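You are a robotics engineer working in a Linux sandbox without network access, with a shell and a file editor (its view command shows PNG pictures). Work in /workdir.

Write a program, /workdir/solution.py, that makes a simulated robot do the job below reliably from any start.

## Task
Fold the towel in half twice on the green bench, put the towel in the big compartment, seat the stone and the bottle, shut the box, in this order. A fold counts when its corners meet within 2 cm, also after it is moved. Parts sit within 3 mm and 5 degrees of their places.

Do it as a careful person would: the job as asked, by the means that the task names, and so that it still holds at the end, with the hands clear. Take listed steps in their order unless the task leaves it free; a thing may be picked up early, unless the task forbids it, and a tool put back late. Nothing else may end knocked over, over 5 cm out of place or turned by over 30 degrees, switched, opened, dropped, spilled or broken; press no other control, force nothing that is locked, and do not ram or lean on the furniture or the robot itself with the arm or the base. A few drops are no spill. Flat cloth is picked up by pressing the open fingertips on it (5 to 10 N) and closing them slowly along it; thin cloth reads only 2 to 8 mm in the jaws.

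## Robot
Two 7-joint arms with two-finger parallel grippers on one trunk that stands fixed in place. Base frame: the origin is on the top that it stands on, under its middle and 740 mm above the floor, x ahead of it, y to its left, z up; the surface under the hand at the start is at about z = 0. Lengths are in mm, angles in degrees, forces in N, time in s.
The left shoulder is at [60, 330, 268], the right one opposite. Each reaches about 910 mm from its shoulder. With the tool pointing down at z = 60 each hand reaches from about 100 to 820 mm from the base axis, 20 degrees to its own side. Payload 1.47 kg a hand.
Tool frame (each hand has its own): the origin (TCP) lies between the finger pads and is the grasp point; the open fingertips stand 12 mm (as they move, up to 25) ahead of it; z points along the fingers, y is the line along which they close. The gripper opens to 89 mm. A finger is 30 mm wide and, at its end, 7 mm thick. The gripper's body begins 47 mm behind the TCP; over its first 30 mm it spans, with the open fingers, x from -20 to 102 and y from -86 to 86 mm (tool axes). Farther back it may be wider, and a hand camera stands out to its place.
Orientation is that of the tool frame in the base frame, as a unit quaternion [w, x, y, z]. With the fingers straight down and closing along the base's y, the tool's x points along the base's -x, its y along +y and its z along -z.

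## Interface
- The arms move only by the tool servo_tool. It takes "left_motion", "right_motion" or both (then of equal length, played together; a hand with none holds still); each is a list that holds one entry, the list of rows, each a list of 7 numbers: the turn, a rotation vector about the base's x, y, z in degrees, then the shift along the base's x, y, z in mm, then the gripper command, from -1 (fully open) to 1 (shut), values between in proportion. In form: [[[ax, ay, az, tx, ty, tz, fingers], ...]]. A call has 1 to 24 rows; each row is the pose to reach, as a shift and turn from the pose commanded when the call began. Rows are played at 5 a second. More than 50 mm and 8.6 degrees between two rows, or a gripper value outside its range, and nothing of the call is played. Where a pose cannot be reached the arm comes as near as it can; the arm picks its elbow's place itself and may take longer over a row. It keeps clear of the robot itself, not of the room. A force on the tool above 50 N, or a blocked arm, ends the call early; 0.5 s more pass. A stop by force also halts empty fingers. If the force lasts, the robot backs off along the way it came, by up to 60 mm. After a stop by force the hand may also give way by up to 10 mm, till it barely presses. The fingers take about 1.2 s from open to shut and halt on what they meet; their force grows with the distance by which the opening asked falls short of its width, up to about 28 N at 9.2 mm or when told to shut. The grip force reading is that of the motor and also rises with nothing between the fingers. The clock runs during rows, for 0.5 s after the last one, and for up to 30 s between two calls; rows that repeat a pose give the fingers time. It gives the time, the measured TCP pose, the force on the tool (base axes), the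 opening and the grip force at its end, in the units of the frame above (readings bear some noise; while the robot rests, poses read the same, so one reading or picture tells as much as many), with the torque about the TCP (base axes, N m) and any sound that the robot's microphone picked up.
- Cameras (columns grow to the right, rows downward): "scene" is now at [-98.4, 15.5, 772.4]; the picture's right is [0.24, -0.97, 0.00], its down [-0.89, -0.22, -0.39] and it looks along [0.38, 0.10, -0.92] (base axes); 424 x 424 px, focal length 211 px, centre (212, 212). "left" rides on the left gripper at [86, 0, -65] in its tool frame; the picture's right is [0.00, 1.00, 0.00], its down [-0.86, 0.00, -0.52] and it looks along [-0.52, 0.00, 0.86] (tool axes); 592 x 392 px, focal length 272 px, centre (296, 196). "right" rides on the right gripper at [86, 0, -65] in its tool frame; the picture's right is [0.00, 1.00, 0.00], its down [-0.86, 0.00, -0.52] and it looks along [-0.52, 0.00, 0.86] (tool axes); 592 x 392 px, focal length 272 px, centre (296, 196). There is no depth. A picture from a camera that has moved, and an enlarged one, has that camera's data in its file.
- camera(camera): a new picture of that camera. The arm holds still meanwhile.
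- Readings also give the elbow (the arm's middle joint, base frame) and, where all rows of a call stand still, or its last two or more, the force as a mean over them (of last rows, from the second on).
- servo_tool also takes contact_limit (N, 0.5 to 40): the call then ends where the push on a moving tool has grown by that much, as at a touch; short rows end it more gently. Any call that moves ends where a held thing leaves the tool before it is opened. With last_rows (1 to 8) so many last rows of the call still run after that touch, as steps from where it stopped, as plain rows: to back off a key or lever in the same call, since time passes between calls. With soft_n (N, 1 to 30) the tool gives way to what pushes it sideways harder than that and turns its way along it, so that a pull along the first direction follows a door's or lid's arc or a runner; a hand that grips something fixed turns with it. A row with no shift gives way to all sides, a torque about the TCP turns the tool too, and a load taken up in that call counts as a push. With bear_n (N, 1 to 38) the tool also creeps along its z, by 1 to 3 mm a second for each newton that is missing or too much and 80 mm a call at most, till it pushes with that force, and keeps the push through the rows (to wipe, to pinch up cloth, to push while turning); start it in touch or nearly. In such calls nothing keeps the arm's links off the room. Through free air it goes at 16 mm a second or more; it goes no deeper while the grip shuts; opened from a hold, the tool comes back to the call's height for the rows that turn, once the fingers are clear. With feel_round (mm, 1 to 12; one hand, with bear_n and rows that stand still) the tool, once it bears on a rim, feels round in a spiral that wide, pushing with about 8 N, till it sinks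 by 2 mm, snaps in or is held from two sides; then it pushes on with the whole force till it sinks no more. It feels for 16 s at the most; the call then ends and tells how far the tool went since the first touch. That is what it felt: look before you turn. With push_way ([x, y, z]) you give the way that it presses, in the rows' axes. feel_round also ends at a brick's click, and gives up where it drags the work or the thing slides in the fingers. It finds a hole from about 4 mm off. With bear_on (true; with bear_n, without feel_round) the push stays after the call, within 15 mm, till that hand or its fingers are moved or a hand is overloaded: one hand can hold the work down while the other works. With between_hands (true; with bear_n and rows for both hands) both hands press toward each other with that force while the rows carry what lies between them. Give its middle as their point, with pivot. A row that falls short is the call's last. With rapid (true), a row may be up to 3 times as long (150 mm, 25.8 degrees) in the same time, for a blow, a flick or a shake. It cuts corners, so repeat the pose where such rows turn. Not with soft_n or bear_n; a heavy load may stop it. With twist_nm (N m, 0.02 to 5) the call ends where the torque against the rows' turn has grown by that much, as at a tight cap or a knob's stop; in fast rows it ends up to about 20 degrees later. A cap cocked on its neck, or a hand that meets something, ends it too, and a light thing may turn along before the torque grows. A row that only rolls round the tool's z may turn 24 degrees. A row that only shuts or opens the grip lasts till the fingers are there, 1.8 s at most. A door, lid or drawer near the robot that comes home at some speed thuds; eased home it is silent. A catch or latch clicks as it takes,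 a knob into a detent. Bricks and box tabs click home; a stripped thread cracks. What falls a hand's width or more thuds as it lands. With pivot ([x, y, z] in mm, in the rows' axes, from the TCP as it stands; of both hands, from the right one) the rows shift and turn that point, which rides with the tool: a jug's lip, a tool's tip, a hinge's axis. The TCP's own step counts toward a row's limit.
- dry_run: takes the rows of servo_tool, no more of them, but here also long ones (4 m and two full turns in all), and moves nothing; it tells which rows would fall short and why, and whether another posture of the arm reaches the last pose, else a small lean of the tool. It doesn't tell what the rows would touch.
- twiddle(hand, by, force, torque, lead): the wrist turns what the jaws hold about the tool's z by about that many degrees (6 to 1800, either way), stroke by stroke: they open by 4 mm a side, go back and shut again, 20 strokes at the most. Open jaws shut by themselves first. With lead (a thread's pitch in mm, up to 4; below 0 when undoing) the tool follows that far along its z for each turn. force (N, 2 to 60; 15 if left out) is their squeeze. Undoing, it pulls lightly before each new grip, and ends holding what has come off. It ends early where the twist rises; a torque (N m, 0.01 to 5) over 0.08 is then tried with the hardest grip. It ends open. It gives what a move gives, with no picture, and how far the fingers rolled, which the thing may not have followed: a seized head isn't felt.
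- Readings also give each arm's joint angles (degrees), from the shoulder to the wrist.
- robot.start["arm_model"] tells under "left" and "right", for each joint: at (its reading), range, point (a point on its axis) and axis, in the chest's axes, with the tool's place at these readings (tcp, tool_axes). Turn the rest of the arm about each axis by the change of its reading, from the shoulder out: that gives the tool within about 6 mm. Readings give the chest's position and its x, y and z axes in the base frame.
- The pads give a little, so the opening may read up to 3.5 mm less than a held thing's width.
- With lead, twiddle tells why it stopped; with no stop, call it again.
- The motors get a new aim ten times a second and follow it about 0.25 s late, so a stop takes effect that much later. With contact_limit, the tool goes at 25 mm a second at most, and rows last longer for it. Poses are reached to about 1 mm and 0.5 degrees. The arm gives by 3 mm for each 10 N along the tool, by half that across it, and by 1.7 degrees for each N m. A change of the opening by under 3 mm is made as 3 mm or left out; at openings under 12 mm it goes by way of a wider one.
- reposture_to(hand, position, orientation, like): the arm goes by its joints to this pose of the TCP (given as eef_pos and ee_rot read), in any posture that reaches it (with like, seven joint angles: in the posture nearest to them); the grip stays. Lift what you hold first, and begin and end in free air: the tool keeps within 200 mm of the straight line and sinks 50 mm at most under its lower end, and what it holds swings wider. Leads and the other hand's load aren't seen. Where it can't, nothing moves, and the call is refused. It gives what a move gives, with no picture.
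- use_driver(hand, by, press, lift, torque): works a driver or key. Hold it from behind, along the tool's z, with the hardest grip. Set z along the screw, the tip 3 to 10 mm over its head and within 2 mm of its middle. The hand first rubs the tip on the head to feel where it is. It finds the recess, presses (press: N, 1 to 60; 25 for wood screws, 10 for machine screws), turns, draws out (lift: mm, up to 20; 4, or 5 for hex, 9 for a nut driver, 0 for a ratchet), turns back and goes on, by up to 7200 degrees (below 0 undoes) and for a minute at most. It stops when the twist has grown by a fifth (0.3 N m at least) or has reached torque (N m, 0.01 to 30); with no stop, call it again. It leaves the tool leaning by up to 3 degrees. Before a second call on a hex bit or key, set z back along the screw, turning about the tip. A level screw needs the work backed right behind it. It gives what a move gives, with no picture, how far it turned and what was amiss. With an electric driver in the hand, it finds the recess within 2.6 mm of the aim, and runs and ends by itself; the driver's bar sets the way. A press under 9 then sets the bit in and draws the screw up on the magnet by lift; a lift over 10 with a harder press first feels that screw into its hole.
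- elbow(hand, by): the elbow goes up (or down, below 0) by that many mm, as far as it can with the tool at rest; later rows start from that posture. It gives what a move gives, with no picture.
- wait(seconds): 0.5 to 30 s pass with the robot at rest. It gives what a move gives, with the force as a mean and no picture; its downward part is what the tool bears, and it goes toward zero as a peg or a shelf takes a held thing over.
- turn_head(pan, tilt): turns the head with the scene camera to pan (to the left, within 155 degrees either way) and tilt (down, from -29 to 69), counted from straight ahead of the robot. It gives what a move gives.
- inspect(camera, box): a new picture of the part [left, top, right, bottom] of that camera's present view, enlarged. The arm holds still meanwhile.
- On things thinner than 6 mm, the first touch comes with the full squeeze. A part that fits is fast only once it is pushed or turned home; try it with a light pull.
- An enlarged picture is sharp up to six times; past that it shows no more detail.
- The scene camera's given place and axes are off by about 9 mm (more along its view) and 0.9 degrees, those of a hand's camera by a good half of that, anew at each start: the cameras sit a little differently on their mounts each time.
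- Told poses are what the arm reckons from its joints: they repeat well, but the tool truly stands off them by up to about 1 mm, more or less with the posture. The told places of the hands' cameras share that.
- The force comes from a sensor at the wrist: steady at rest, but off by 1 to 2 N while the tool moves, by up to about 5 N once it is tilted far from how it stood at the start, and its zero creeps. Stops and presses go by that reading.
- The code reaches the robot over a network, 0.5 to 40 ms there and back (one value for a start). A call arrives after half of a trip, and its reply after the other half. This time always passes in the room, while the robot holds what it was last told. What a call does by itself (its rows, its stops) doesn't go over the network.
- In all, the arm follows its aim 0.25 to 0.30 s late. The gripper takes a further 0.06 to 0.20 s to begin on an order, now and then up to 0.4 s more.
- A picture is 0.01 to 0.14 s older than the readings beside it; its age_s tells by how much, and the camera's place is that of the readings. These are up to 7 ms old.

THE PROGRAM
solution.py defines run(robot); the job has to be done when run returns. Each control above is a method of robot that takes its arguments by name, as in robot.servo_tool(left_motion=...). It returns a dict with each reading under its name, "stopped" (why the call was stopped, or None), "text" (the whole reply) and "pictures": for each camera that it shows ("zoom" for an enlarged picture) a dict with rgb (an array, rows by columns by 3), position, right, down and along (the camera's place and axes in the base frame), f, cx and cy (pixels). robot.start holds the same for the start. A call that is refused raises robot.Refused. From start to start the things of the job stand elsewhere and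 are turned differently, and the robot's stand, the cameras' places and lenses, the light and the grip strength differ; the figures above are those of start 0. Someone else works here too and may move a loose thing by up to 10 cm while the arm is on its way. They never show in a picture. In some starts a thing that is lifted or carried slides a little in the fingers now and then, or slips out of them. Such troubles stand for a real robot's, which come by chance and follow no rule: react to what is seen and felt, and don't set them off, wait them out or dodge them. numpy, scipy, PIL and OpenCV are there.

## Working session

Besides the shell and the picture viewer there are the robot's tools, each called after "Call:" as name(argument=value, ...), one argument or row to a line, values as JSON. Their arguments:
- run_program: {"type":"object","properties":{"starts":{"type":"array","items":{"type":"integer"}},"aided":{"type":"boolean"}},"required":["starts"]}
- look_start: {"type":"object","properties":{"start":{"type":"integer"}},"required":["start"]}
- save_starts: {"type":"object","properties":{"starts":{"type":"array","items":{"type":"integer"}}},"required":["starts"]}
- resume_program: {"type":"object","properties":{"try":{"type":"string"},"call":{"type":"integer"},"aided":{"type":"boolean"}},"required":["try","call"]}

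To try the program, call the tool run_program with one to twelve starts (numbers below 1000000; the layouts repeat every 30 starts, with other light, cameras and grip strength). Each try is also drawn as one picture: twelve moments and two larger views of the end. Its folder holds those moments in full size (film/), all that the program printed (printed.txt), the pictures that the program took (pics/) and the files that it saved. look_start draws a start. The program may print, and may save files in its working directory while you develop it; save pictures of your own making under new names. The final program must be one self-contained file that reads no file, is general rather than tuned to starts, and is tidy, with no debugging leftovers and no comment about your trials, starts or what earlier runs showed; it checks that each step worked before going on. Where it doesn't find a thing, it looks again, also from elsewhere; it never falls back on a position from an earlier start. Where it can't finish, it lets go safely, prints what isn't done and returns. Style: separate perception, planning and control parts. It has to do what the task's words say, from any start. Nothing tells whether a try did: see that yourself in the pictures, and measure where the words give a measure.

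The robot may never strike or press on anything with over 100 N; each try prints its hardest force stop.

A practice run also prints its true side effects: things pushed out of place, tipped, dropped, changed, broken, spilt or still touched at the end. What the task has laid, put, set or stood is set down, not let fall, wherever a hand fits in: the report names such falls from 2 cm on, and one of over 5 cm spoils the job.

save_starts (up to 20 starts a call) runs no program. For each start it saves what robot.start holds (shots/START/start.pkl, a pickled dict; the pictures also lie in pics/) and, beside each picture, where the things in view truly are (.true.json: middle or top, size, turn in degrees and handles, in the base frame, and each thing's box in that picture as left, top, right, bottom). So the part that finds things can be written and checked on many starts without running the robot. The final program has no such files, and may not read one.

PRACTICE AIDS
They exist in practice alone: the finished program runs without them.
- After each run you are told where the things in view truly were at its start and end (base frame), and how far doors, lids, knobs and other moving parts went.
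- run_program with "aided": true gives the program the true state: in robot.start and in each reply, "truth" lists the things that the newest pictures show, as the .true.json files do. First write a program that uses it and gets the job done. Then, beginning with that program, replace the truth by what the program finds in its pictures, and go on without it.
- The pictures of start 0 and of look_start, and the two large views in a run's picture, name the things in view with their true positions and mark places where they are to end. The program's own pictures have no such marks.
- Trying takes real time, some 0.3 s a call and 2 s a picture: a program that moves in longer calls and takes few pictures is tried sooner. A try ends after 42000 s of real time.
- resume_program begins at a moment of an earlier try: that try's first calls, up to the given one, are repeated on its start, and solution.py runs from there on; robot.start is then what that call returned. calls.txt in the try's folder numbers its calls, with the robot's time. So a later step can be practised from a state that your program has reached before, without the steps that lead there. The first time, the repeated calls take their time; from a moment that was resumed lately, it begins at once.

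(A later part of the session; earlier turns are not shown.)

View /workdir/dev/m.png

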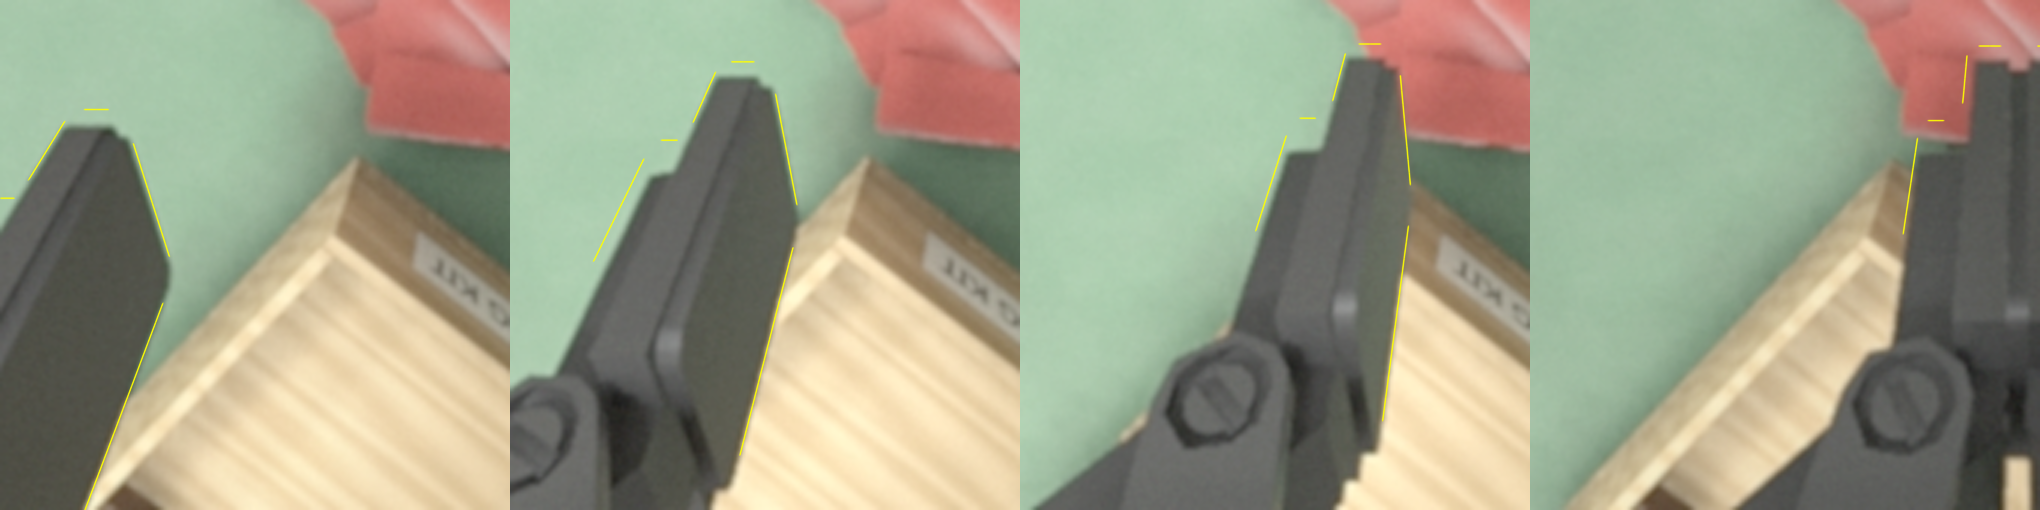

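```bash
cd /workdir; cat > dev/calib3.py <<'EOF'
from calib import *
x=pickle.load(open('/workdir/dev/data/x.pkl','rb')); b=6*len(cams)+3*len(objs)
G=np.array([14.5,6.5,12,-15,12.3,-1.3,-14.5,0,-1.]); x[b:b+9]=G
x0=np.r_[np.zeros(6*len(cams)),T.ravel(),G,np.array(list(SZ.values())).ravel()]
sig=np.r_[np.tile([4,4,4,.5,.5,.5],len(cams)),np.tile([.4,.4,.3],len(objs)),np.full(8,3.),1,.1,.1,.1,.1,.1,1,.2,.2,.2]
def marks(o,x,reach):
    M,O,g,S=unpack(x); v=o['v']; v.correct(M[o['c']]); lin=255*(v.rgb/255)**2.0
    if o['tag']!='fingers': o['P']=hull_pieces(v,cuboid(SZ[o['tag']]),placer(O[o['o']]),12 if o['tag']!='oilstone' else 6)
    o['m'],o['n'],r=find_edges(v,lin.mean(-1) if o['tag']=='fingers' else lin[...,1]-lin[...,0],pix(o,x),reach); o['ok']=r>6
def res(x,use): return [((pix(o,x).mean(1)-o['m'])*o['n']).sum(-1)[o['ok']] for o in use]
for reach in (6,4,2):
    for o in obs: marks(o,x,reach)
    x=least_squares(lambda x:np.r_[np.concatenate(res(x,obs)),(x-x0)/sig*0.3],x,loss='soft_l1',f_scale=reach/10,max_nfev=12,x_scale=sig).x
print(np.array([np.median(np.abs(r)) for r in res(x,obs)]))
M,O,g,S=unpack(x); print(M);print(g);print(S); pickle.dump(x,open('/workdir/dev/data/x3.pkl','wb'))
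for c in range(len(cams)):
    use=[o for o in obs if o['c']==c and o['tag']=='fingers']
    if not use: continue
    def X(m): y=x.copy(); y[6*c:6*c+6]=m; return y
    m=least_squares(lambda m:np.r_[np.concatenate(res(X(m),use)),m/sig[:6]*.3],M[c],loss='soft_l1',f_scale=.2).x
    print(c,m-M[c],np.array([np.median(np.abs(r)) for r in res(X(m),use)]))
EOF
cd dev; python3 calib3.py
```

```text
[0.08 0.08 0.19 0.12 0.07 0.09 0.2  0.25 0.42 0.1  0.13 0.14 0.13 0.09 0.12 0.07 0.37 0.32 0.47 0.27 0.12 0.26 0.12 0.12 0.12 0.17 0.08 0.33 0.3  0.07 0.11 0.1  0.11 0.07 0.23 0.09 0.12 0.11 0.33
 0.19 0.18 0.15 0.11 0.17 0.14 0.42 0.13 0.15 0.06 0.05 0.06 0.19 0.19 0.14 0.09 0.13 0.16 0.43]
[[ 4.78 -4.72  2.61  0.24 -0.13 -0.28]
 [ 2.53 -1.85  3.75  0.07  0.35  0.54]
 [ 1.25 -2.76  0.54 -0.3   0.28 -0.07]
 [-4.23 -5.38 -0.6  -0.19 -0.61  0.49]
 [-0.42  1.36 -5.19  0.26 -0.24  0.03]
 [ 0.49  0.92  2.82 -0.07 -0.43 -0.8 ]]
[ 17.67   6.12   9.93  -8.87  12.89   2.63 -14.12  -0.02  -3.87]
[[201.75 263.92  61.5 ]
 [201.57 263.68  10.61]
 [ 74.58  24.3   24.51]]
0 [-0.37 -0.31  0.18 -0.2   0.15 -0.08] [0.09 0.16 0.28 0.4 ]
1 [ 0.42 -0.47  0.29 -0.31 -0.19  0.05] [0.31 0.31 0.5  0.33]
2 [ 0.16 -0.01 -0.05  0.01 -0.06  0.04] [0.16 0.08 0.32 0.28]
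4 [-0.   -0.06  0.06 -0.01 -0.02 -0.05] [0.09 0.17 0.15 0.39]
5 [ 0.06 -0.24  0.11 -0.15 -0.02  0.02] [0.11 0.14 0.19 0.45]
```

```bash
cd /workdir; cat > dev/calib4.py <<'EOF'
from calib import *
import calib
x=pickle.load(open('/workdir/dev/data/x3.pkl','rb')); b=6*len(cams)+3*len(objs); M=unpack(x)[0].copy()
def fing(g,w):
    x1,y1,x2,z2,y2,zp,xp,y0,z0=g
    L=[((x1,2.5,z0),(x1,5.0,z0),2),((x1,y1,-5),(x1,y1,-14),4),((x2,9.5,z2),(x2,11.5,z2),1),((x2,y2,-16),(x2,y2,-30),6),((-11,y0,zp),(11,y0,zp),8),((xp,y0,-36),(xp,y0,-6),10)]
    P=np.concatenate([np.stack([np.linspace(a,b,n+1)[:-1],np.linspace(a,b,n+1)[1:]],1) for a,b,n in L])+[0,w/2,tip_length(w)]
    return np.concatenate([P,P[:,::-1]*[1,-1,1]])
for ws in ([89],[60],[89,60],[89,30]):
    use=[o for o in obs if o['tag']=='fingers' and min(abs(o['w']-w) for w in ws)<2]
    g0=np.array([17.6,6.1,10,-12.7,12.9,-1.3,-14.1,0,-3.8]); g=g0.copy()
    def px(o,g,m): o['v'].correct(m); return o['v'].project(o['tool'].outward(fing(g,o['w'])))
    def mk(o,g,m,reach):
        o['m'],o['n'],r=find_edges(o['v'],(o['v'].rgb**2).mean(-1)/255,px(o,g,m),reach); o['ok']=r>6
    rs=lambda o,g,m:((px(o,g,m).mean(1)-o['m'])*o['n']).sum(-1)[o['ok']]
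    for reach in (3,2):
        for o in use: mk(o,g,M[o['c']],reach)
        g=least_squares(lambda g:np.r_[np.concatenate([rs(o,g,M[o['c']]) for o in use]),(g-g0)*.5],g,loss='soft_l1',f_scale=.3).x
    print(ws,g)
    for c in range(6):
        U=[o for o in use if o['c']==c]
        if not U: continue
        m=np.zeros(6)
        for reach in (24,12,5,2):
            for o in U: mk(o,g,m,reach)
            m=least_squares(lambda m:np.r_[np.concatenate([rs(o,g,m) for o in U]),m/[3,3,3,.35,.35,.35]*reach/8],m,loss='soft_l1',f_scale=reach/10).x
        print('  ',c,m-M[c],np.array([np.median(np.abs(rs(o,g,m))) for o in U]),[o['ok'].mean().round(2) for o in U])
EOF
cd dev; python3 calib4.py
```

```text
[89] [ 17.3    6.29   9.49 -10.29  13.09  -1.09 -14.38   0.12  -3.28]
   0 [-0.32  0.04 -0.05 -0.    0.15 -0.03] [0.05] [np.float64(0.76)]
   1 [-0.58  0.02 -0.13  0.1   0.15 -0.13] [0.06] [np.float64(0.87)]
   2 [ 0.05  0.41 -0.22  0.26 -0.02  0.04] [0.05] [np.float64(0.9)]
   4 [-0.14 -0.2   0.12 -0.11  0.02 -0.1 ] [0.07] [np.float64(0.92)]
   5 [-0.37  0.21 -0.07  0.11  0.16 -0.03] [0.04] [np.float64(0.76)]
[60] [ 17.58   6.23   9.74 -12.38  13.04  -1.58 -13.64  -0.22  -3.72]
   0 [-0.35 -0.32  0.18 -0.19  0.13 -0.1 ] [0.07] [np.float64(0.89)]
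   1 [-0.15  0.17 -0.04  0.06  0.08 -0.11] [0.06] [np.float64(0.94)]
   2 [ 0.07  0.63 -0.34  0.41 -0.02  0.01] [0.07] [np.float64(1.0)]
   4 [-0.05 -0.43  0.22 -0.18 -0.03 -0.12] [0.04] [np.float64(0.79)]
   5 [-0.27  0.12 -0.1   0.06  0.17 -0.04] [0.04] [np.float64(0.92)]
[89, 60] [ 16.95   6.55   9.03 -11.64  13.43  -1.64 -13.59  -0.23  -2.95]
   0 [-0.04 -0.18  0.11 -0.12 -0.   -0.03] [0.06 0.08] [np.float64(0.68), np.float64(0.9)]
   1 [ 1.24 -0.21  0.16 -0.13 -0.58  0.17] [0.21 0.25] [np.float64(0.87), np.float64(0.94)]
   2 [ 0.39  0.57 -0.31  0.37 -0.16  0.09] [0.09 0.06] [np.float64(0.9), np.float64(1.0)]
   4 [-0.19  0.01  0.05  0.02  0.05 -0.1 ] [0.05 0.07] [np.float64(0.92), np.float64(0.79)]
   5 [ 0.3   0.24 -0.09  0.13 -0.11  0.08] [0.11 0.08] [np.float64(0.77), np.float64(0.92)]
[89, 30] [ 16.39   6.96   8.4  -11.31  13.89  -1.24 -14.16   0.02  -2.4 ]
   0 [ 0.13 -0.05  0.08 -0.04 -0.06 -0.  ] [0.06 0.09] [np.float64(0.69), np.float64(0.98)]
   1 [ 0.82 -0.51  0.26 -0.27 -0.4   0.12] [0.13 0.3 ] [np.float64(0.87), np.float64(0.79)]
   2 [-0.04  0.46 -0.3   0.29  0.01  0.03] [0.08 0.1 ] [np.float64(0.9), np.float64(0.76)]
   4 [-0.23  0.04 -0.    0.01  0.07 -0.09] [0.05 0.04] [np.float64(0.92), np.float64(0.87)]
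   5 [-0.18  0.37 -0.13  0.2   0.08  0.  ] [0.06 0.05] [np.float64(0.76), np.float64(0.97)]
```

```bash
cd /workdir/dev; cat > t1.py <<'EOF'
from calib import *
x=pickle.load(open('/workdir/dev/data/x3.pkl','rb')); M,O,g,S=unpack(x)
rows=[]
for s in (0,3,13):
    ims=[]
    for o in [o for o in obs if o['s']==s and o['tag']=='cleaning kit box'][:3]:
        v=o['v']; v.correct(M[o['c']]); G=Grid([0,95],np.array([108,45]),1/3)
        im=v.sample(v.rgb,v.project(placer(O[o['o']])(at_height(G.points,18.))))
        im=(255*(im/255)**0.7).astype(np.uint8)
        for a in range(-100,101,20):
            for b in range(60,131,10): cv2.circle(im,tuple(G.cells([a,b]).astype(int)),1 if a else 2,(0,255,255),-1)
        ims.append(im)
    rows.append(np.hstack(ims))
cv2.imwrite('m.png',np.vstack(rows)[...,::-1])
EOF
python3 t1.py
```

```text
(no output)
```

View /workdir/dev/m.png

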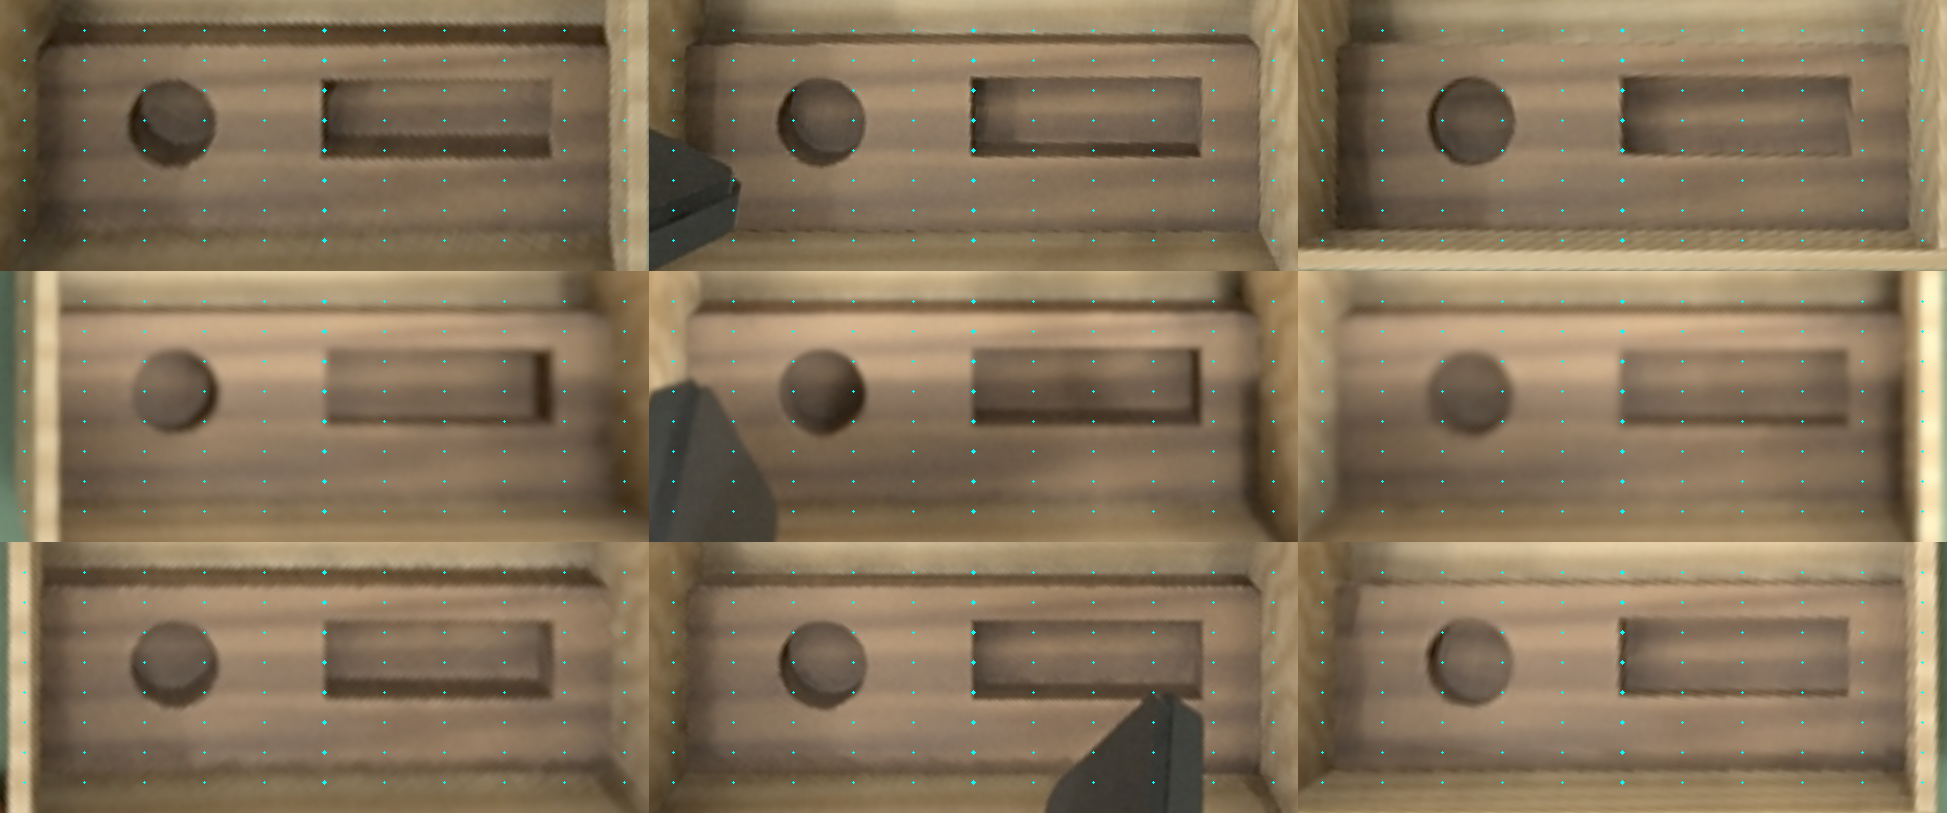

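```bash
cd /workdir/dev; cat > t1.py <<'EOF'
from calib import *
x=pickle.load(open('/workdir/dev/data/x3.pkl','rb')); M,O,g,S=unpack(x)
def model(p):
    z=p[0]; a=np.arange(0,361,15); c=at_height(p[1:3]+p[3]/2*direction(a),z)
    r=at_height(Rect(p[4:6],0,p[6:8]).corners(),z)
    out=[np.stack([c[:-1],c[1:]],1)]
    for i,n in enumerate((12,4,12,4)):
        q=np.linspace(r[i],r[(i+1)%4],n+3)[1:-1]; out.append(np.stack([q[:-1],q[1:]],1))
    return np.concatenate(out)[:,::-1]
for S_ in ((0,),(3,),(13,),(0,3,13)):
    use=[o for o in obs if o['tag']=='cleaning kit box' and o['s'] in S_]
    p=np.array([19,-50.5,90.3,28.7,37.6,88.7,76,25.7])
    def px(o,p): o['v'].correct(M[o['c']]); return o['v'].project(placer(O[o['o']])(model(p)))
    for reach in (2,1.5):
        for o in use: o['m'],o['n'],r=find_edges(o['v'],(o['v'].rgb**2).mean(-1)/255,px(o,p),reach); o['ok']=r>6
        f=least_squares(lambda p:np.concatenate([((px(o,p).mean(1)-o['m'])*o['n']).sum(-1)[o['ok']] for o in use]),p,loss='cauchy',f_scale=.3); p=f.x
    print(p,len(f.fun),np.median(np.abs(f.fun)))
log=pickle.load(open(f'data/cal13.pkl','rb'))
ims=[cv2.resize(log[i]['pic']['rgb'],(592,392)) for i in (13,16,21,23,18)]
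im=np.zeros((392,592,3),np.uint8); im[:,:392]=cv2.resize(log[3]['pic']['rgb'],(392,392)); ims.append(im); print(log[3]['pic']['rgb'].shape)
top=np.hstack([cv2.resize(log[i]['pic']['rgb'],(592,592)) for i in (0,2,1)])
cv2.imwrite('m.png',np.vstack([top[:470],np.hstack(ims[:3]),np.hstack(ims[3:])])[...,::-1])
EOF
python3 t1.py
```

```text
[ 19.78 -50.14  89.9   29.63  37.61  88.18  76.49  26.41] 278 0.10193073322393094
[ 18.92 -50.04  89.91  29.29  37.6   88.21  76.7   26.26] 271 0.1689318547280026
[ 19.65 -50.    89.89  29.62  37.68  88.08  76.59  26.28] 277 0.1385741817583744
[ 19.61 -50.06  89.9   29.57  37.59  88.15  76.53  26.3 ] 826 0.13613643008467713
(424, 424, 3)
```

View /workdir/dev/m.png

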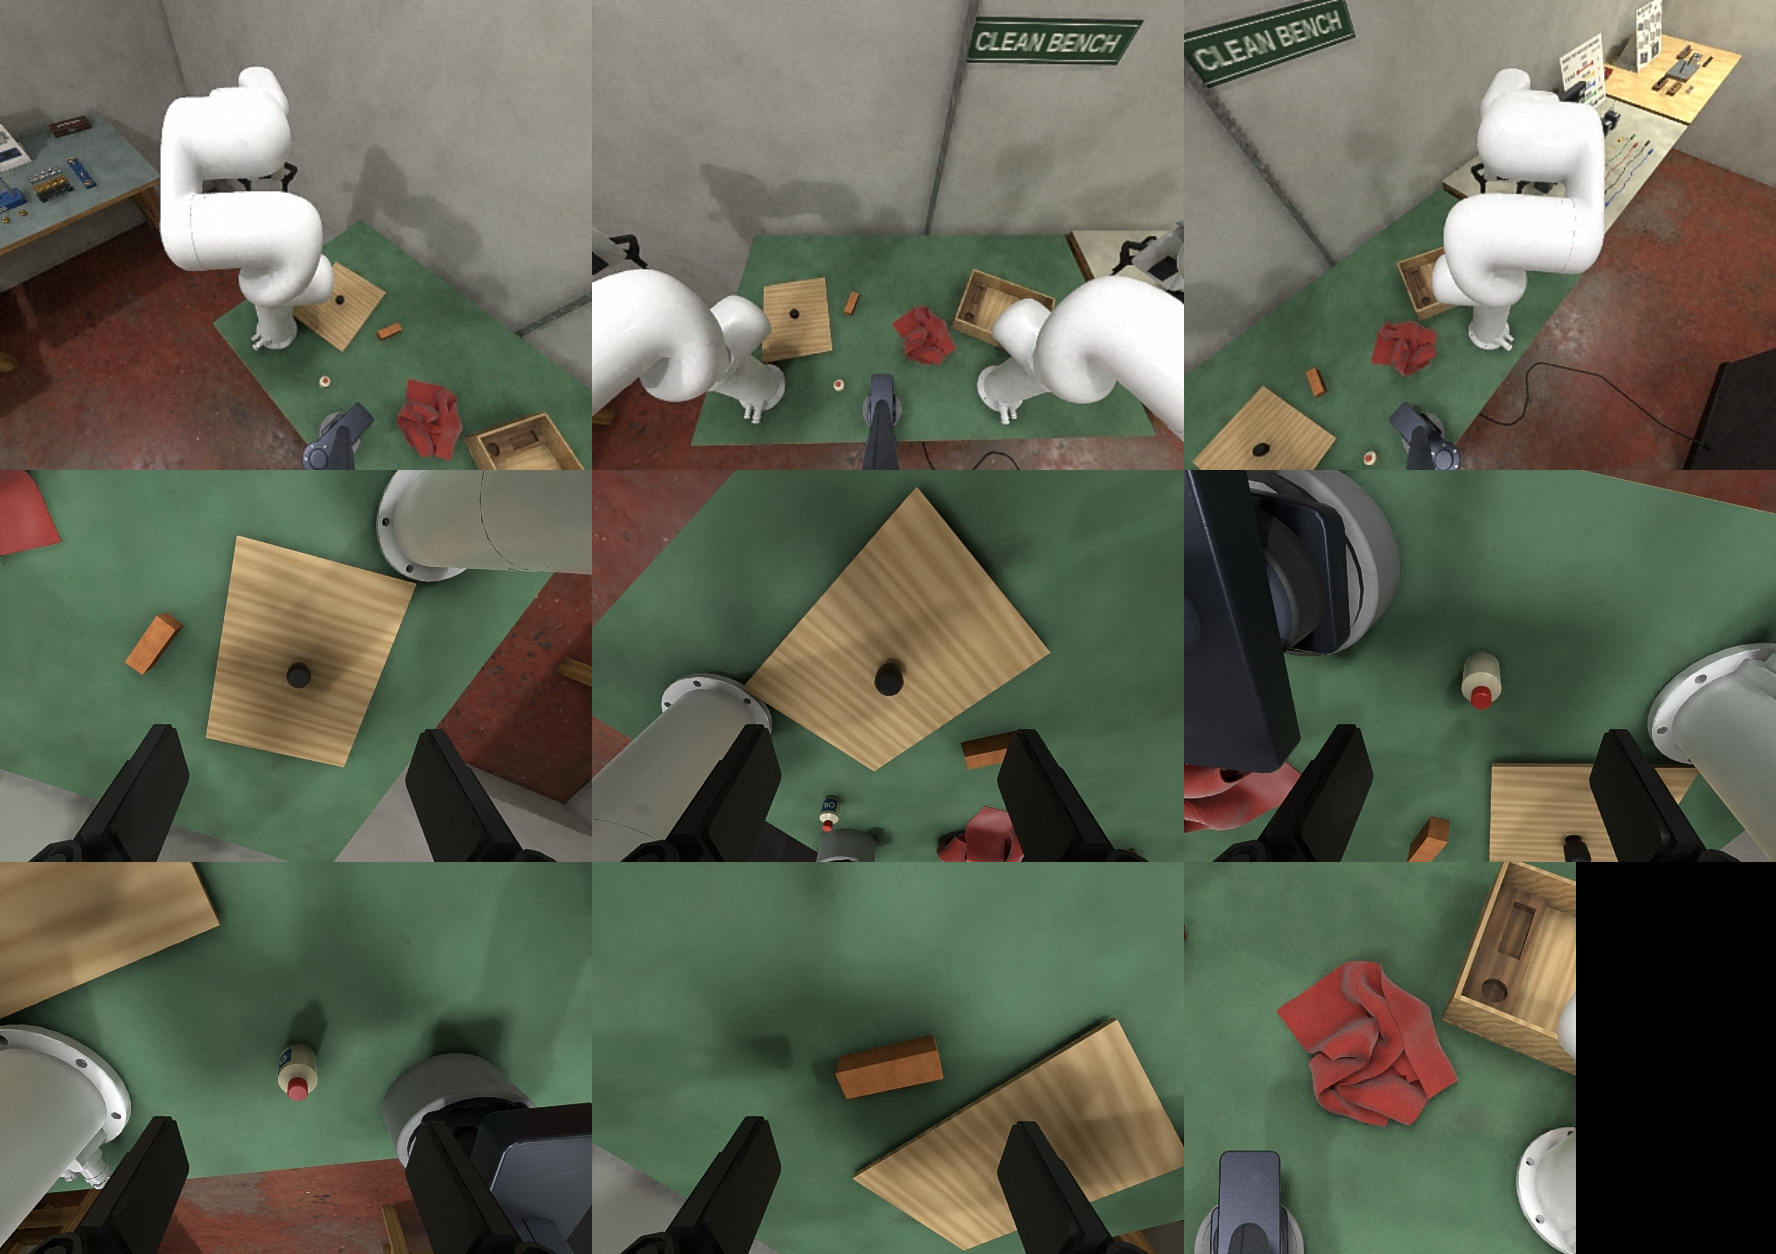

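```bash
cd /workdir; python3 - <<'EOF'
h=open('src/a_head.py').read()
h=h.replace("return turn(2, yaw) @ turn(1, pitch) @ turn(0, roll) @ FINGERS_DOWN","return turn(2, yaw) @ turn(0, roll) @ turn(1, pitch) @ FINGERS_DOWN")
h=h[:h.index('    def angles(self):')]+'''    def then(self, local):
        return Pose(self.outward(local.point), self.axes @ local.axes)

    def inverse(self):
        return Pose(-self.point @ self.axes, self.axes.T)


@dataclass
class Rect:
    """An upright prism on the bench: a rectangle with its first side along `yaw`, grown all round by `rim`."""
    centre: np.ndarray
    yaw: float
    size: tuple
    height: float = 0.0
    rim: float = 0.0

    def outward(self, local):
        local = np.asarray(local, float)
        along = direction(self.yaw)
        return self.centre + local[..., :1] * along + local[..., 1:2] * left_of(along)

    def inward(self, points):
        along = direction(self.yaw)
        return (np.asarray(points, float)[..., :2] - self.centre) @ np.stack([along, left_of(along)], 1)

    def corners(self):
        return self.outward(np.array([[1, 1], [-1, 1], [-1, -1], [1, -1]]) * (np.array(self.size) / 2 + self.rim))

    def lattice(self, spacing):
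        steps = [np.linspace(-side / 2, side / 2, int(side / spacing) + 2) for side in self.size]
        return self.outward(np.stack(np.meshgrid(*steps), -1).reshape(-1, 2))

    def distance(self, points):
        """Signed distance from the outline, negative inside."""
        over = np.abs(self.inward(points)) - np.array(self.size) / 2
        return norm(np.maximum(over, 0)) + np.minimum(over.max(-1), 0) - self.rim


def disc(centre, radius, height=0.0):
    return Rect(np.asarray(centre, float)[:2], 0.0, (0.0, 0.0), height, radius)


def bounding_rect(points, height=0.0):
    centre, size, yaw = cv2.minAreaRect(np.asarray(points, np.float32)[:, :2].copy())
    if size[0] < size[1]:
        size, yaw = size[::-1], yaw + 90
    return Rect(np.array(centre), yaw, size, height)


def cuboid(length, width, low, high):
    return np.array(list(itertools.product((-length / 2, length / 2), (-width / 2, width / 2), (low, high))))


def drum(radius, low, high):
    return np.concatenate([at_height(radius * direction(np.arange(0, 360, 15)), z) for z in (low, high)])


# ======================================================================================
# The things of the job and the fixed parts of the robot
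# ======================================================================================

HULLS = {"box": cuboid(202, 264, 0, 62), "lid": cuboid(202, 264, 4, 11), "stone": cuboid(75, 25, 0, 25),
         "bottle": np.r_[drum(14, 0, 35), drum(6.5, 35, 45)]}
KNOB = drum(11, 11, 39)
BOX_WALL, BOX_FLOOR, INSERT_TOP = 7.0, 6.0, 20.0
COMPARTMENT = Rect(np.array([0.0, -31.0]), 0.0, (188.0, 188.0))
SEATS = {"stone": (37.6, 88.15, BOX_FLOOR), "bottle": (-50.05, 89.9, BOX_FLOOR), "lid": (0.0, 0.0, 58.0)}
TOWEL_SIDE = 305.0
SHOULDER = {"left": np.array([60.0, 330.0, 268.0]), "right": np.array([60.0, -330.0, 268.0])}
FEET = [disc((60, 330), 63, 268), disc((60, -330), 63, 268), disc((0, 0), 46, 100),
        disc((-15, 330), 25, 60), disc((-15, -330), 25, 60)]


@dataclass
class Thing:
    """A rigid thing; its pose is that of the middle of its underside."""
    name: str
    pose: Pose

    @property
    def upright(self):
        return self.pose.axes[2, 2] > 0.9

    @property
    def yaw(self):
        return float(heading(self.pose.axes[:, 0 if self.upright else 2]))

    @property
    def prism(self):
        points = self.pose.outward(np.r_[HULLS[self.name], KNOB] if self.name == "lid" else HULLS[self.name])
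        return bounding_rect(points, points[:, 2].max())

    @property
    def centre(self):
        return self.prism.centre


def standing(xy, yaw, z=0.0):
    return Pose(at_height(xy, z), turn(2, yaw))


def lying(xy, yaw, z=0.0):
    """The pose of the bottle on its side, with its middle over `xy` and its cap towards `yaw`."""
    return Pose(at_height(xy - 22.5 * direction(yaw), z + 14.0), turn(2, yaw) @ turn(1, 90))
'''
open('src/a_head.py','w').write(h)
s=open('src/e_arm.py').read()
s=s.replace('SHOULDER = {"left": np.array([60.0, 330.0, 268.0]), "right": np.array([60.0, -330.0, 268.0])}\n','')
s=s.replace(s[s.index('FEET = ['):s.index('\n\ndef gripper_points')],'')
open('src/e_arm.py','w').write(s)
b=open('src/b_view.py').read()
b=b.replace("        self.focal = float(","        self.linear = self.rgb ** 2 / 255\n        self.focal = float(")
open('src/b_view.py','w').write(b)
EOF
cat >> src/c_edges.py <<'EOF'


def fit_edges(guess, spread, outlines, reaches):
    """Adjusts `guess` till the outlines lie on edges. Returns it with the share of the pieces that do.

    `outlines(values)` lists (view, image, trace), where `trace(values)` gives the pieces in that picture.
    """
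    values = guess = np.asarray(guess, float)
    for reach in reaches:
        found = [(trace, *find_edges(view, image, trace(values), reach)) for view, image, trace in outlines(values)]

        def misses(trial):
            return np.concatenate([((trace(trial).mean(1) - marks) * normals).sum(-1)[rises > 4.0]
                                   for trace, marks, normals, rises in found])

        values = least_squares(lambda trial: np.r_[misses(trial), (trial - guess) / spread * reach / 8], values,
                               loss="soft_l1", f_scale=reach / 10, x_scale=spread, max_nfev=15).x
    return values, (np.abs(misses(values)) < 1.0).sum() / sum(len(entry[1]) for entry in found)


def silhouette(view, pose, hull):
    """The pieces of a convex body's outline in a view, in the body's own axes."""
    order = cv2.convexHull(view.project(pose.outward(hull)).clip(-1e4, 1e4).astype(np.float32), returnPoints=False)[:, 0]
    return pieces(hull[order], hull[np.roll(order, -1)], np.ptp(hull, axis=0).max() / 18)


# Straight edges of an open finger, from the middle of its pad's tip.
FINGER_EDGES = pieces([(17.3, 2.5, -3.3), (17.3, 6.3, -5), (9.5, 13.1, -16), (-11, 0.1, -1.1), (-14.4, 0.1, -36)],
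                      [(17.3, 5.0, -3.3), (17.3, 6.3, -14), (9.5, 13.1, -30), (11, 0.1, -1.1), (-14.4, 0.1, -6)], 2.4)


def hand_camera_mount(view, tool, opening):
    """How a hand's camera sits, from where it sees the open fingers; None if they are not seen well."""
    finger = FINGER_EDGES + [0, opening / 2, tip_length(opening)]
    edges = tool.outward(np.r_[finger, finger[:, ::-1] * [1, -1, 1]])
    outlines = [(view, view.linear.mean(-1), lambda mount: view.mounted(mount).project(edges))]
    mount, support = fit_edges(np.zeros(6), np.repeat([3.0, 0.35], 3), lambda _: outlines, (24, 12, 5, 2))
    return mount if support > 0.7 else None


def scene_camera_mount(views, things):
    """How the scene camera sits, from where it sees the feet of the arms and things of known place."""
    bodies = [(thing.pose, HULLS[thing.name]) for thing in things]
    bodies += [(standing(foot.centre, 0), drum(foot.rim, 0, 8)) for foot in FEET[:2]]

    def outlines(mount):
        for view, (pose, hull) in itertools.product(views, bodies):
            edges = pose.outward(silhouette(view.mounted(mount), pose, hull))
            yield view, view.greenness, lambda trial, view=view, edges=edges: view.mounted(trial).project(edges)

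    return fit_edges(np.zeros(6), np.repeat([6.0, 0.6], 3), outlines, (20, 10, 5, 2))[0]


# ======================================================================================
# Perception: the bench and the rigid things
# ======================================================================================

MATERIALS = {"box": "wood", "lid": "wood", "stone": "stone", "bottle": "pale"}


def blobs(mask, least):
    """The pixels of each patch of a mask, largest first."""
    labels, count = ndimage.label(mask)
    sizes = np.bincount(labels.ravel())
    order = [label for label in np.argsort(-sizes) if label and sizes[label] >= least]
    return [np.argwhere(labels == label)[:, ::-1] for label in order]


def find_bench(view):
    """The bench top and the wall along one of its long sides, as (point, inward normal)."""
    patches = [view.on_plane(pixels, 0.0)[:, :2] for pixels in blobs(ndimage.binary_opening(view.material("bench")), 40)]
    if not patches:
        raise Trouble("the green bench is not in view")
    band = bounding_rect(patches[0])
    band = replace(band, size=(band.size[0] + 1000, band.size[1] + 60))
    bench = bounding_rect(np.concatenate([points for points in patches if (band.distance(points) < 0).all()]))
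    ahead = left_of(direction(bench.yaw))
    ahead *= np.sign(ahead[0])
    beyond = Rect(bench.centre + ahead * (bench.size[1] / 2 + 70), bench.yaw, (600, 40)).lattice(20)
    floor_ahead = np.median(view.sample(view.colours, view.project(at_height(beyond, 0.0)))[:, 0]) > 0.5
    normal = ahead if floor_ahead else -ahead
    return bench, (bench.centre - normal * bench.size[1] / 2, normal)


def share_of(view, material, points):
    return float(view.sample(view.material(material), view.project(points)).mean())


def rough_places(view, name, region, rest, floor):
    """(x, y, yaw) at which the thing's outline best covers each patch of its colour within `region`."""
    hull = HULLS[name]
    size = np.ptp(hull, axis=0)
    bench, own = view.material("bench"), view.material(MATERIALS[name])
    body = ~bench & ~view.material("dark") if name == "bottle" and not floor else own
    yaws = np.arange(0, 360, 15) if rest is lying else [0] if name == "bottle" else np.arange(0, 180, 6)
    for pixels in blobs(ndimage.binary_closing(own), 12)[:30]:
        middle = view.on_plane(pixels.mean(0), floor + size[2] / 2)
        share = len(pixels) * view.pixel_size(middle) ** 2 / (size[0] * size[1])
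        if region.distance(middle) > 0 or not 0.15 < share < 4:
            continue
        grid = Grid(view.on_plane(pixels.mean(0), floor), 1.5 * size.max(), size.max() / 40)
        evidence = grid.show(view, 1.0 * body - (~own if floor else bench), floor)
        best = []
        for yaw in yaws:
            shadow = grid.cells(view.on_plane(view.project(rest(middle[:2], yaw, floor).outward(hull)), floor))
            inside = np.zeros(evidence.shape, np.float32)
            cv2.fillConvexPoly(inside, cv2.convexHull(shadow.clip(-999, 999).round().astype(np.int32)), 1.0)
            scores = cv2.filter2D(evidence, -1, 2 * inside - cv2.dilate(inside, np.ones((9, 9))), borderType=cv2.BORDER_CONSTANT)
            _, score, _, cell = cv2.minMaxLoc(scores)
            best.append((score, *(middle[:2] + (np.array(cell) - len(scores) // 2) * grid.cell), yaw))
        yield np.array(max(best)[1:])


def fit_thing(views, name, place, rest=standing, floor=0.0):
    """The thing whose outline fits the views best near (x, y, yaw), and the share of the outline that is seen."""
    hull = HULLS[name]

    def pose_at(values):
        return rest(values[:2], values[2], floor)

    def outlines_in(image_of):
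        def outlines(values):
            for view in views:
                edges = silhouette(view, pose_at(values), hull)
                yield view, image_of(view), lambda trial, view=view, edges=edges: view.project(pose_at(trial).outward(edges))
        return outlines

    def around(view):
        return 100.0 * (~view.material(MATERIALS[name]) if floor else view.material("bench"))

    reach = float(np.clip(np.ptp(hull, axis=0).max() / 15 / views[0].pixel_size(pose_at(place).point), 4, 20))
    spread = np.array([20.0, 20.0, 10.0])
    place, _ = fit_edges(place, spread, outlines_in(around), (reach, 3))
    place, support = fit_edges(place, spread, outlines_in(lambda view: view.linear if name == "bottle" or floor else view.greenness), (2,))
    return Thing(name, pose_at(place)), support


def looks_right(view, thing):
    """Whether the picture shows what belongs inside the thing's outline."""
    hull, pose = HULLS[thing.name], thing.pose
    edges = silhouette(view, pose, hull)[:, 0]
    middle = (hull.min(0) + hull.max(0)) / 2
    inside = pose.outward(np.concatenate([middle + part * (edges - middle) for part in (0.3, 0.6, 0.85)]))
    if share_of(view, "bench", inside) > 0.1 or share_of(view, MATERIALS[thing.name], inside) < 0.25:
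        return False
    if thing.name == "bottle":
        return share_of(view, "towel", pose.outward(drum(3, 42, 45))) > 0.4
    if thing.name == "stone":
        return share_of(view, "stone", inside) > 0.55 > 2 * share_of(view, "stone", pose.outward(middle + 1.4 * (edges - middle)))
    has_knob = share_of(view, "dark", pose.outward(drum(5, 25, 39))) > 0.7
    return has_knob == (thing.name == "lid")


def turn_insert_ahead(views, box):
    """The box, turned by half a turn if the dark insert is at its other end."""
    strip = at_height(Rect(np.array([0.0, 92.0]), 0.0, (150, 40)).lattice(10), INSERT_TOP)
    lights = []
    for end in ([1, 1, 1], [1, -1, 1]):
        seen = np.concatenate([view.sample(view.colours, view.project(box.pose.outward(strip * end)), -9.0) for view in views])
        lights.append(np.median(seen[seen[:, 0] > 0.38, 2]) if (seen[:, 0] > 0.38).any() else 0.0)
    return box if lights[0] < lights[1] else Thing("box", standing(box.pose.point, box.yaw + 180))


def find_thing(view, name, region, floor=0.0):
    """The best match of a thing within `region` and the share of its outline that is seen, or (None, 0)."""
    best, best_support = None, 0.0
    for rest in (standing, lying) if name == "bottle" else (standing,):
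        for place in rough_places(view, name, region, rest, floor):
            thing, support = fit_thing([view], name, place, rest, floor)
            if support > max(best_support, 0.45) and looks_right(view, thing):
                best, best_support = thing, support + 0.05 * (rest is standing)
    return best, best_support
EOF
python3 - <<'EOF'
b=open('/workdir/src/b_view.py').read()
b=b.replace("        self.correct(mount)\n","        self.pose = self.told.then(Pose(mount[:3], turn_matrix(mount[3:])))\n")
b=b.replace('''    def correct(self, mount):
        self.pose = Pose(self.told.outward(mount[:3]), self.told.axes @ turn_matrix(mount[3:]))
''','''    def mounted(self, mount):
        view = copy.copy(self)
        view.pose = self.told.then(Pose(mount[:3], turn_matrix(mount[3:])))
        return view
''')
b=b.replace("        self.focal = float(","        self.greenness = self.linear[..., 1] - self.linear[..., 0]\n        self.focal = float(")
open('/workdir/src/b_view.py','w').write(b)
h=open('/workdir/src/a_head.py').read().replace("import itertools","import copy\nimport itertools"); open('/workdir/src/a_head.py','w').write(h)
EOF
python3 dev/build.py; cat >> dev/truth.py <<'EOF'
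NAMES={'box':'cleaning kit box','lid':'kit box lid','stone':'oilstone','bottle':'dropper bottle'}
def draw(v,things,k=1):
    im=cv2.resize(v.rgb.astype(np.uint8),None,fx=k,fy=k,interpolation=cv2.INTER_CUBIC)
    for t in things:
        for hull in [HULLS[t.name]]+([KNOB] if t.name=='lid' else []):
            for a,b in (v.project(t.pose.outward(silhouette(v,t.pose,hull)))+.5)*k-.5: cv2.line(im,tuple((a*16).astype(int)),tuple((b*16).astype(int)),(255,255,0),1,cv2.LINE_AA,4)
    return im
EOF
cd dev; cat > t1.py <<'EOF'
from truth import *
import pickle,time
np.set_printoptions(precision=1,suppress=True,linewidth=200)
cams=pickle.load(open('data/calfit.pkl','rb'))[0]; M=pickle.load(open('data/x3.pkl','rb'))[:36].reshape(6,6)
ims=[]
for s in (0,3,13):
    th=things_of(s); bench=rect_of(th['green bench'])
    for i,l in enumerate(pickle.load(open(f'data/cal{s}.pkl','rb'))):
        if l['tag']=='fingers': continue
        v=View(l['cam'],l['pic'],np.zeros(6)); out=[]; t0=time.time()
        if l['cam']!='scene':
            m=hand_camera_mount(v,Pose(*l['tool'][l['cam']][:2]),l['tool'][l['cam']][2]); out.append(None if m is None else np.round(10*(m-M[cams[s,l['cam']]])).astype(int)); v=v.mounted(M[cams[s,l['cam']]])
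        for n in NAMES:
            t,sup=find_thing(v,n,bench)
            if t: 
                T=th[NAMES[n]]; out.append(f"{n}{'' if t.upright else 'LY'} {norm(t.centre-T['centre'][:2]):.0f},{wrap(t.yaw-T['yaw'],180)*(n!='bottle'):.0f} s{sup:.1f}"+(' FLIP' if n=='box' and abs(wrap(turn_insert_ahead([v],t).yaw-T['yaw']))>90 else ''))
                if n in('bottle','lid') and NAMES[n]==l['tag'] and s==3:
                    c=(v.project(t.pose.point+UP*22)*4).astype(int); ims.append(draw(v,[t],4)[c[1]-150:c[1]+150,c[0]-120:c[0]+120])
        print(s,i,l['tag'][:5],*out,f'{time.time()-t0:.1f}s')
cv2.imwrite('m.png',np.hstack(ims)[...,::-1])
EOF
python3 t1.py
```

```text
0 0 scene box 9,-1 s1.0 stone 7,2 s0.9 1.3s
0 1 scene box 6,-1 s1.1 stone 4,-0 s0.7 1.5s
0 2 scene box 9,-1 s1.1 stone 4,1 s0.8 1.5s
0 3 towel stone 7,-0 s0.6 0.6s
0 4 clean [-5 -4  0 -1  1  1] box 1,0 s1.1 1.0s
0 5 clean [-3 -4 -1 -1  0  0] box 1,0 s0.9 FLIP 0.5s
0 6 clean [-2 -4  2 -2  0  0] box 1,0 s1.1 stone 0,-1 s0.8 0.9s
0 7 clean [-1 -3 -1 -1  1  0] box 0,0 s1.0 0.8s
0 8 clean [ 0 -3 -1  1  0  0] box 1,0 s1.1 0.8s
0 13 kit b [-6  1 -5  1  2 -2] lid 0,-0 s1.1 bottle 0,0 s0.7 0.5s
0 14 kit b [-7  2 -2  1  2 -1] 0.3s
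0 15 kit b [-4  4 -3  0  1  0] 0.8s
0 16 kit b [-3  2 -2  0  1 -1] lid 0,-0 s1.1 0.4s
0 17 kit b [ 0  1 -4  2  2  0] lid 1,-0 s1.1 0.2s
0 18 oilst [-3  0 -2  1  1  0] stone 0,-0 s1.0 0.2s
0 19 oilst [-6  4 -5  3  3  0] stone 0,-0 s0.9 0.2s
0 20 dropp [-7  3 -2  1  2 -1] bottle 0,0 s0.7 0.2s
0 21 dropp [-2  6 -2  2  0  0] bottle 1,0 s0.7 0.4s
0 22 dropp [-7  3 -2  1  4 -1] bottle 0,0 s0.8 0.3s
3 0 scene box 6,-0 s1.1 stone 3,1 s0.8 1.4s
3 1 scene box 9,-0 s1.0 stone 11,1 s0.6 1.7s
3 2 scene box 9,-1 s1.0 stone 14,14 s0.7 1.1s
3 3 towel stone 6,-1 s1.0 0.5s
3 4 clean None box 0,-0 s1.0 stone 1,1 s0.9 1.8s
3 5 clean [ 2  5 -2  1  1  1] box 1,-0 s0.7 0.8s
3 6 clean [-1  5 -1  2  1  1] box 1,-0 s1.1 0.9s
3 7 clean [ 3  4 -3  2 -1  1] box 1,-0 s0.9 0.7s
3 8 clean [1 6 0 3 0 0] box 1,-0 s0.9 1.1s
3 13 kit b [ 7  3  4  1 -4  0] stone 1,-1 s0.7 0.6s
3 14 kit b [ 0  2  3  1 -2 -2] 0.3s
3 15 kit b [ 2  3  0  2 -2 -2] lid 1,0 s1.1 stone 1,0 s0.6 bottle 1,-0 s0.7 0.5s
3 16 kit b [ 1  1  1  2 -1 -2] lid 0,0 s1.0 0.2s
3 17 kit b [ 3  1  2  1  0 -1] lid 0,0 s1.0 0.4s
3 18 oilst [ 5  4  4  1 -3 -1] stone 1,0 s0.9 0.2s
3 19 oilst [ 1  4  1  2 -1 -2] stone 1,-0 s0.8 0.3s
3 20 oilst [ 2  3  3  2 -1 -1] stone 1,-1 s1.0 0.3s
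3 21 dropp [ 3  3  0  2 -3 -2] bottle 0,-0 s0.8 0.2s
3 22 dropp [ 4  1  1  2 -2 -1] bottle 0,-0 s0.8 0.4s
3 23 dropp [ 2  0  2  2 -1 -1] bottle 0,-0 s0.8 0.5s
13 0 scene box 658,-54 s0.5 FLIP lid 16,0 s0.7 stone 15,6 s0.7 bottle 17,0 s1.1 1.2s
13 1 scene box 21,0 s0.6 lid 27,1 s1.0 stone 24,1 s0.5 bottle 23,0 s0.9 1.4s
13 2 scene box 16,-0 s0.7 lid 22,0 s0.9 stone 22,7 s0.8 bottle 21,-0 s1.1 1.4s
13 3 towel 0.3s
13 4 clean [-1 -2  1  0 -1  0] box 0,0 s1.0 stone 1,-0 s0.8 0.5s
13 5 clean [-4 -4  1 -1  0  0] box 0,0 s0.8 FLIP 0.5s
13 6 clean [-6 -4  4  0  0 -1] box 0,0 s1.0 FLIP 0.6s
13 7 clean [-5 -3  3 -1  1 -1] box 0,0 s1.0 FLIP 0.6s
13 8 clean [-1  1  4  0  0  0] box 0,0 s1.0 0.5s
13 13 kit b [-4  1 -1  0  1  0] lid 0,0 s1.1 stone 0,-0 s1.0 0.4s
13 14 kit b [-5  1 -1  0  2 -1] 0.6s
13 15 kit b [-4  0 -2  1  2  0] stone 0,0 s1.0 0.7s
13 16 kit b [-6  0  1  0  2 -1] lid 0,0 s1.0 stone 1,-0 s0.7 bottle 2,0 s0.8 0.7s
13 17 kit b [-2  2  0  0  1 -1] stone 1,-0 s1.0 bottle 1,0 s0.7 0.4s
13 18 oilst [-2  2  0  1  1 -1] lid 2,0 s0.6 stone 0,0 s1.0 0.5s
13 19 oilst [-3  1  2  0  0 -1] lid 2,0 s0.7 stone 1,-0 s0.9 0.5s
13 20 oilst [-4 -1  4  1  2 -1] stone 1,1 s0.7 0.4s
13 21 dropp [-3  2 -6  1  1 -1] stone 2,1 s0.8 bottle 1,0 s0.8 0.5s
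13 22 dropp [-4  2  1  1  1 -2] bottle 1,0 s0.8 0.4s
13 23 dropp None bottle 0,0 s0.8 0.4s
```

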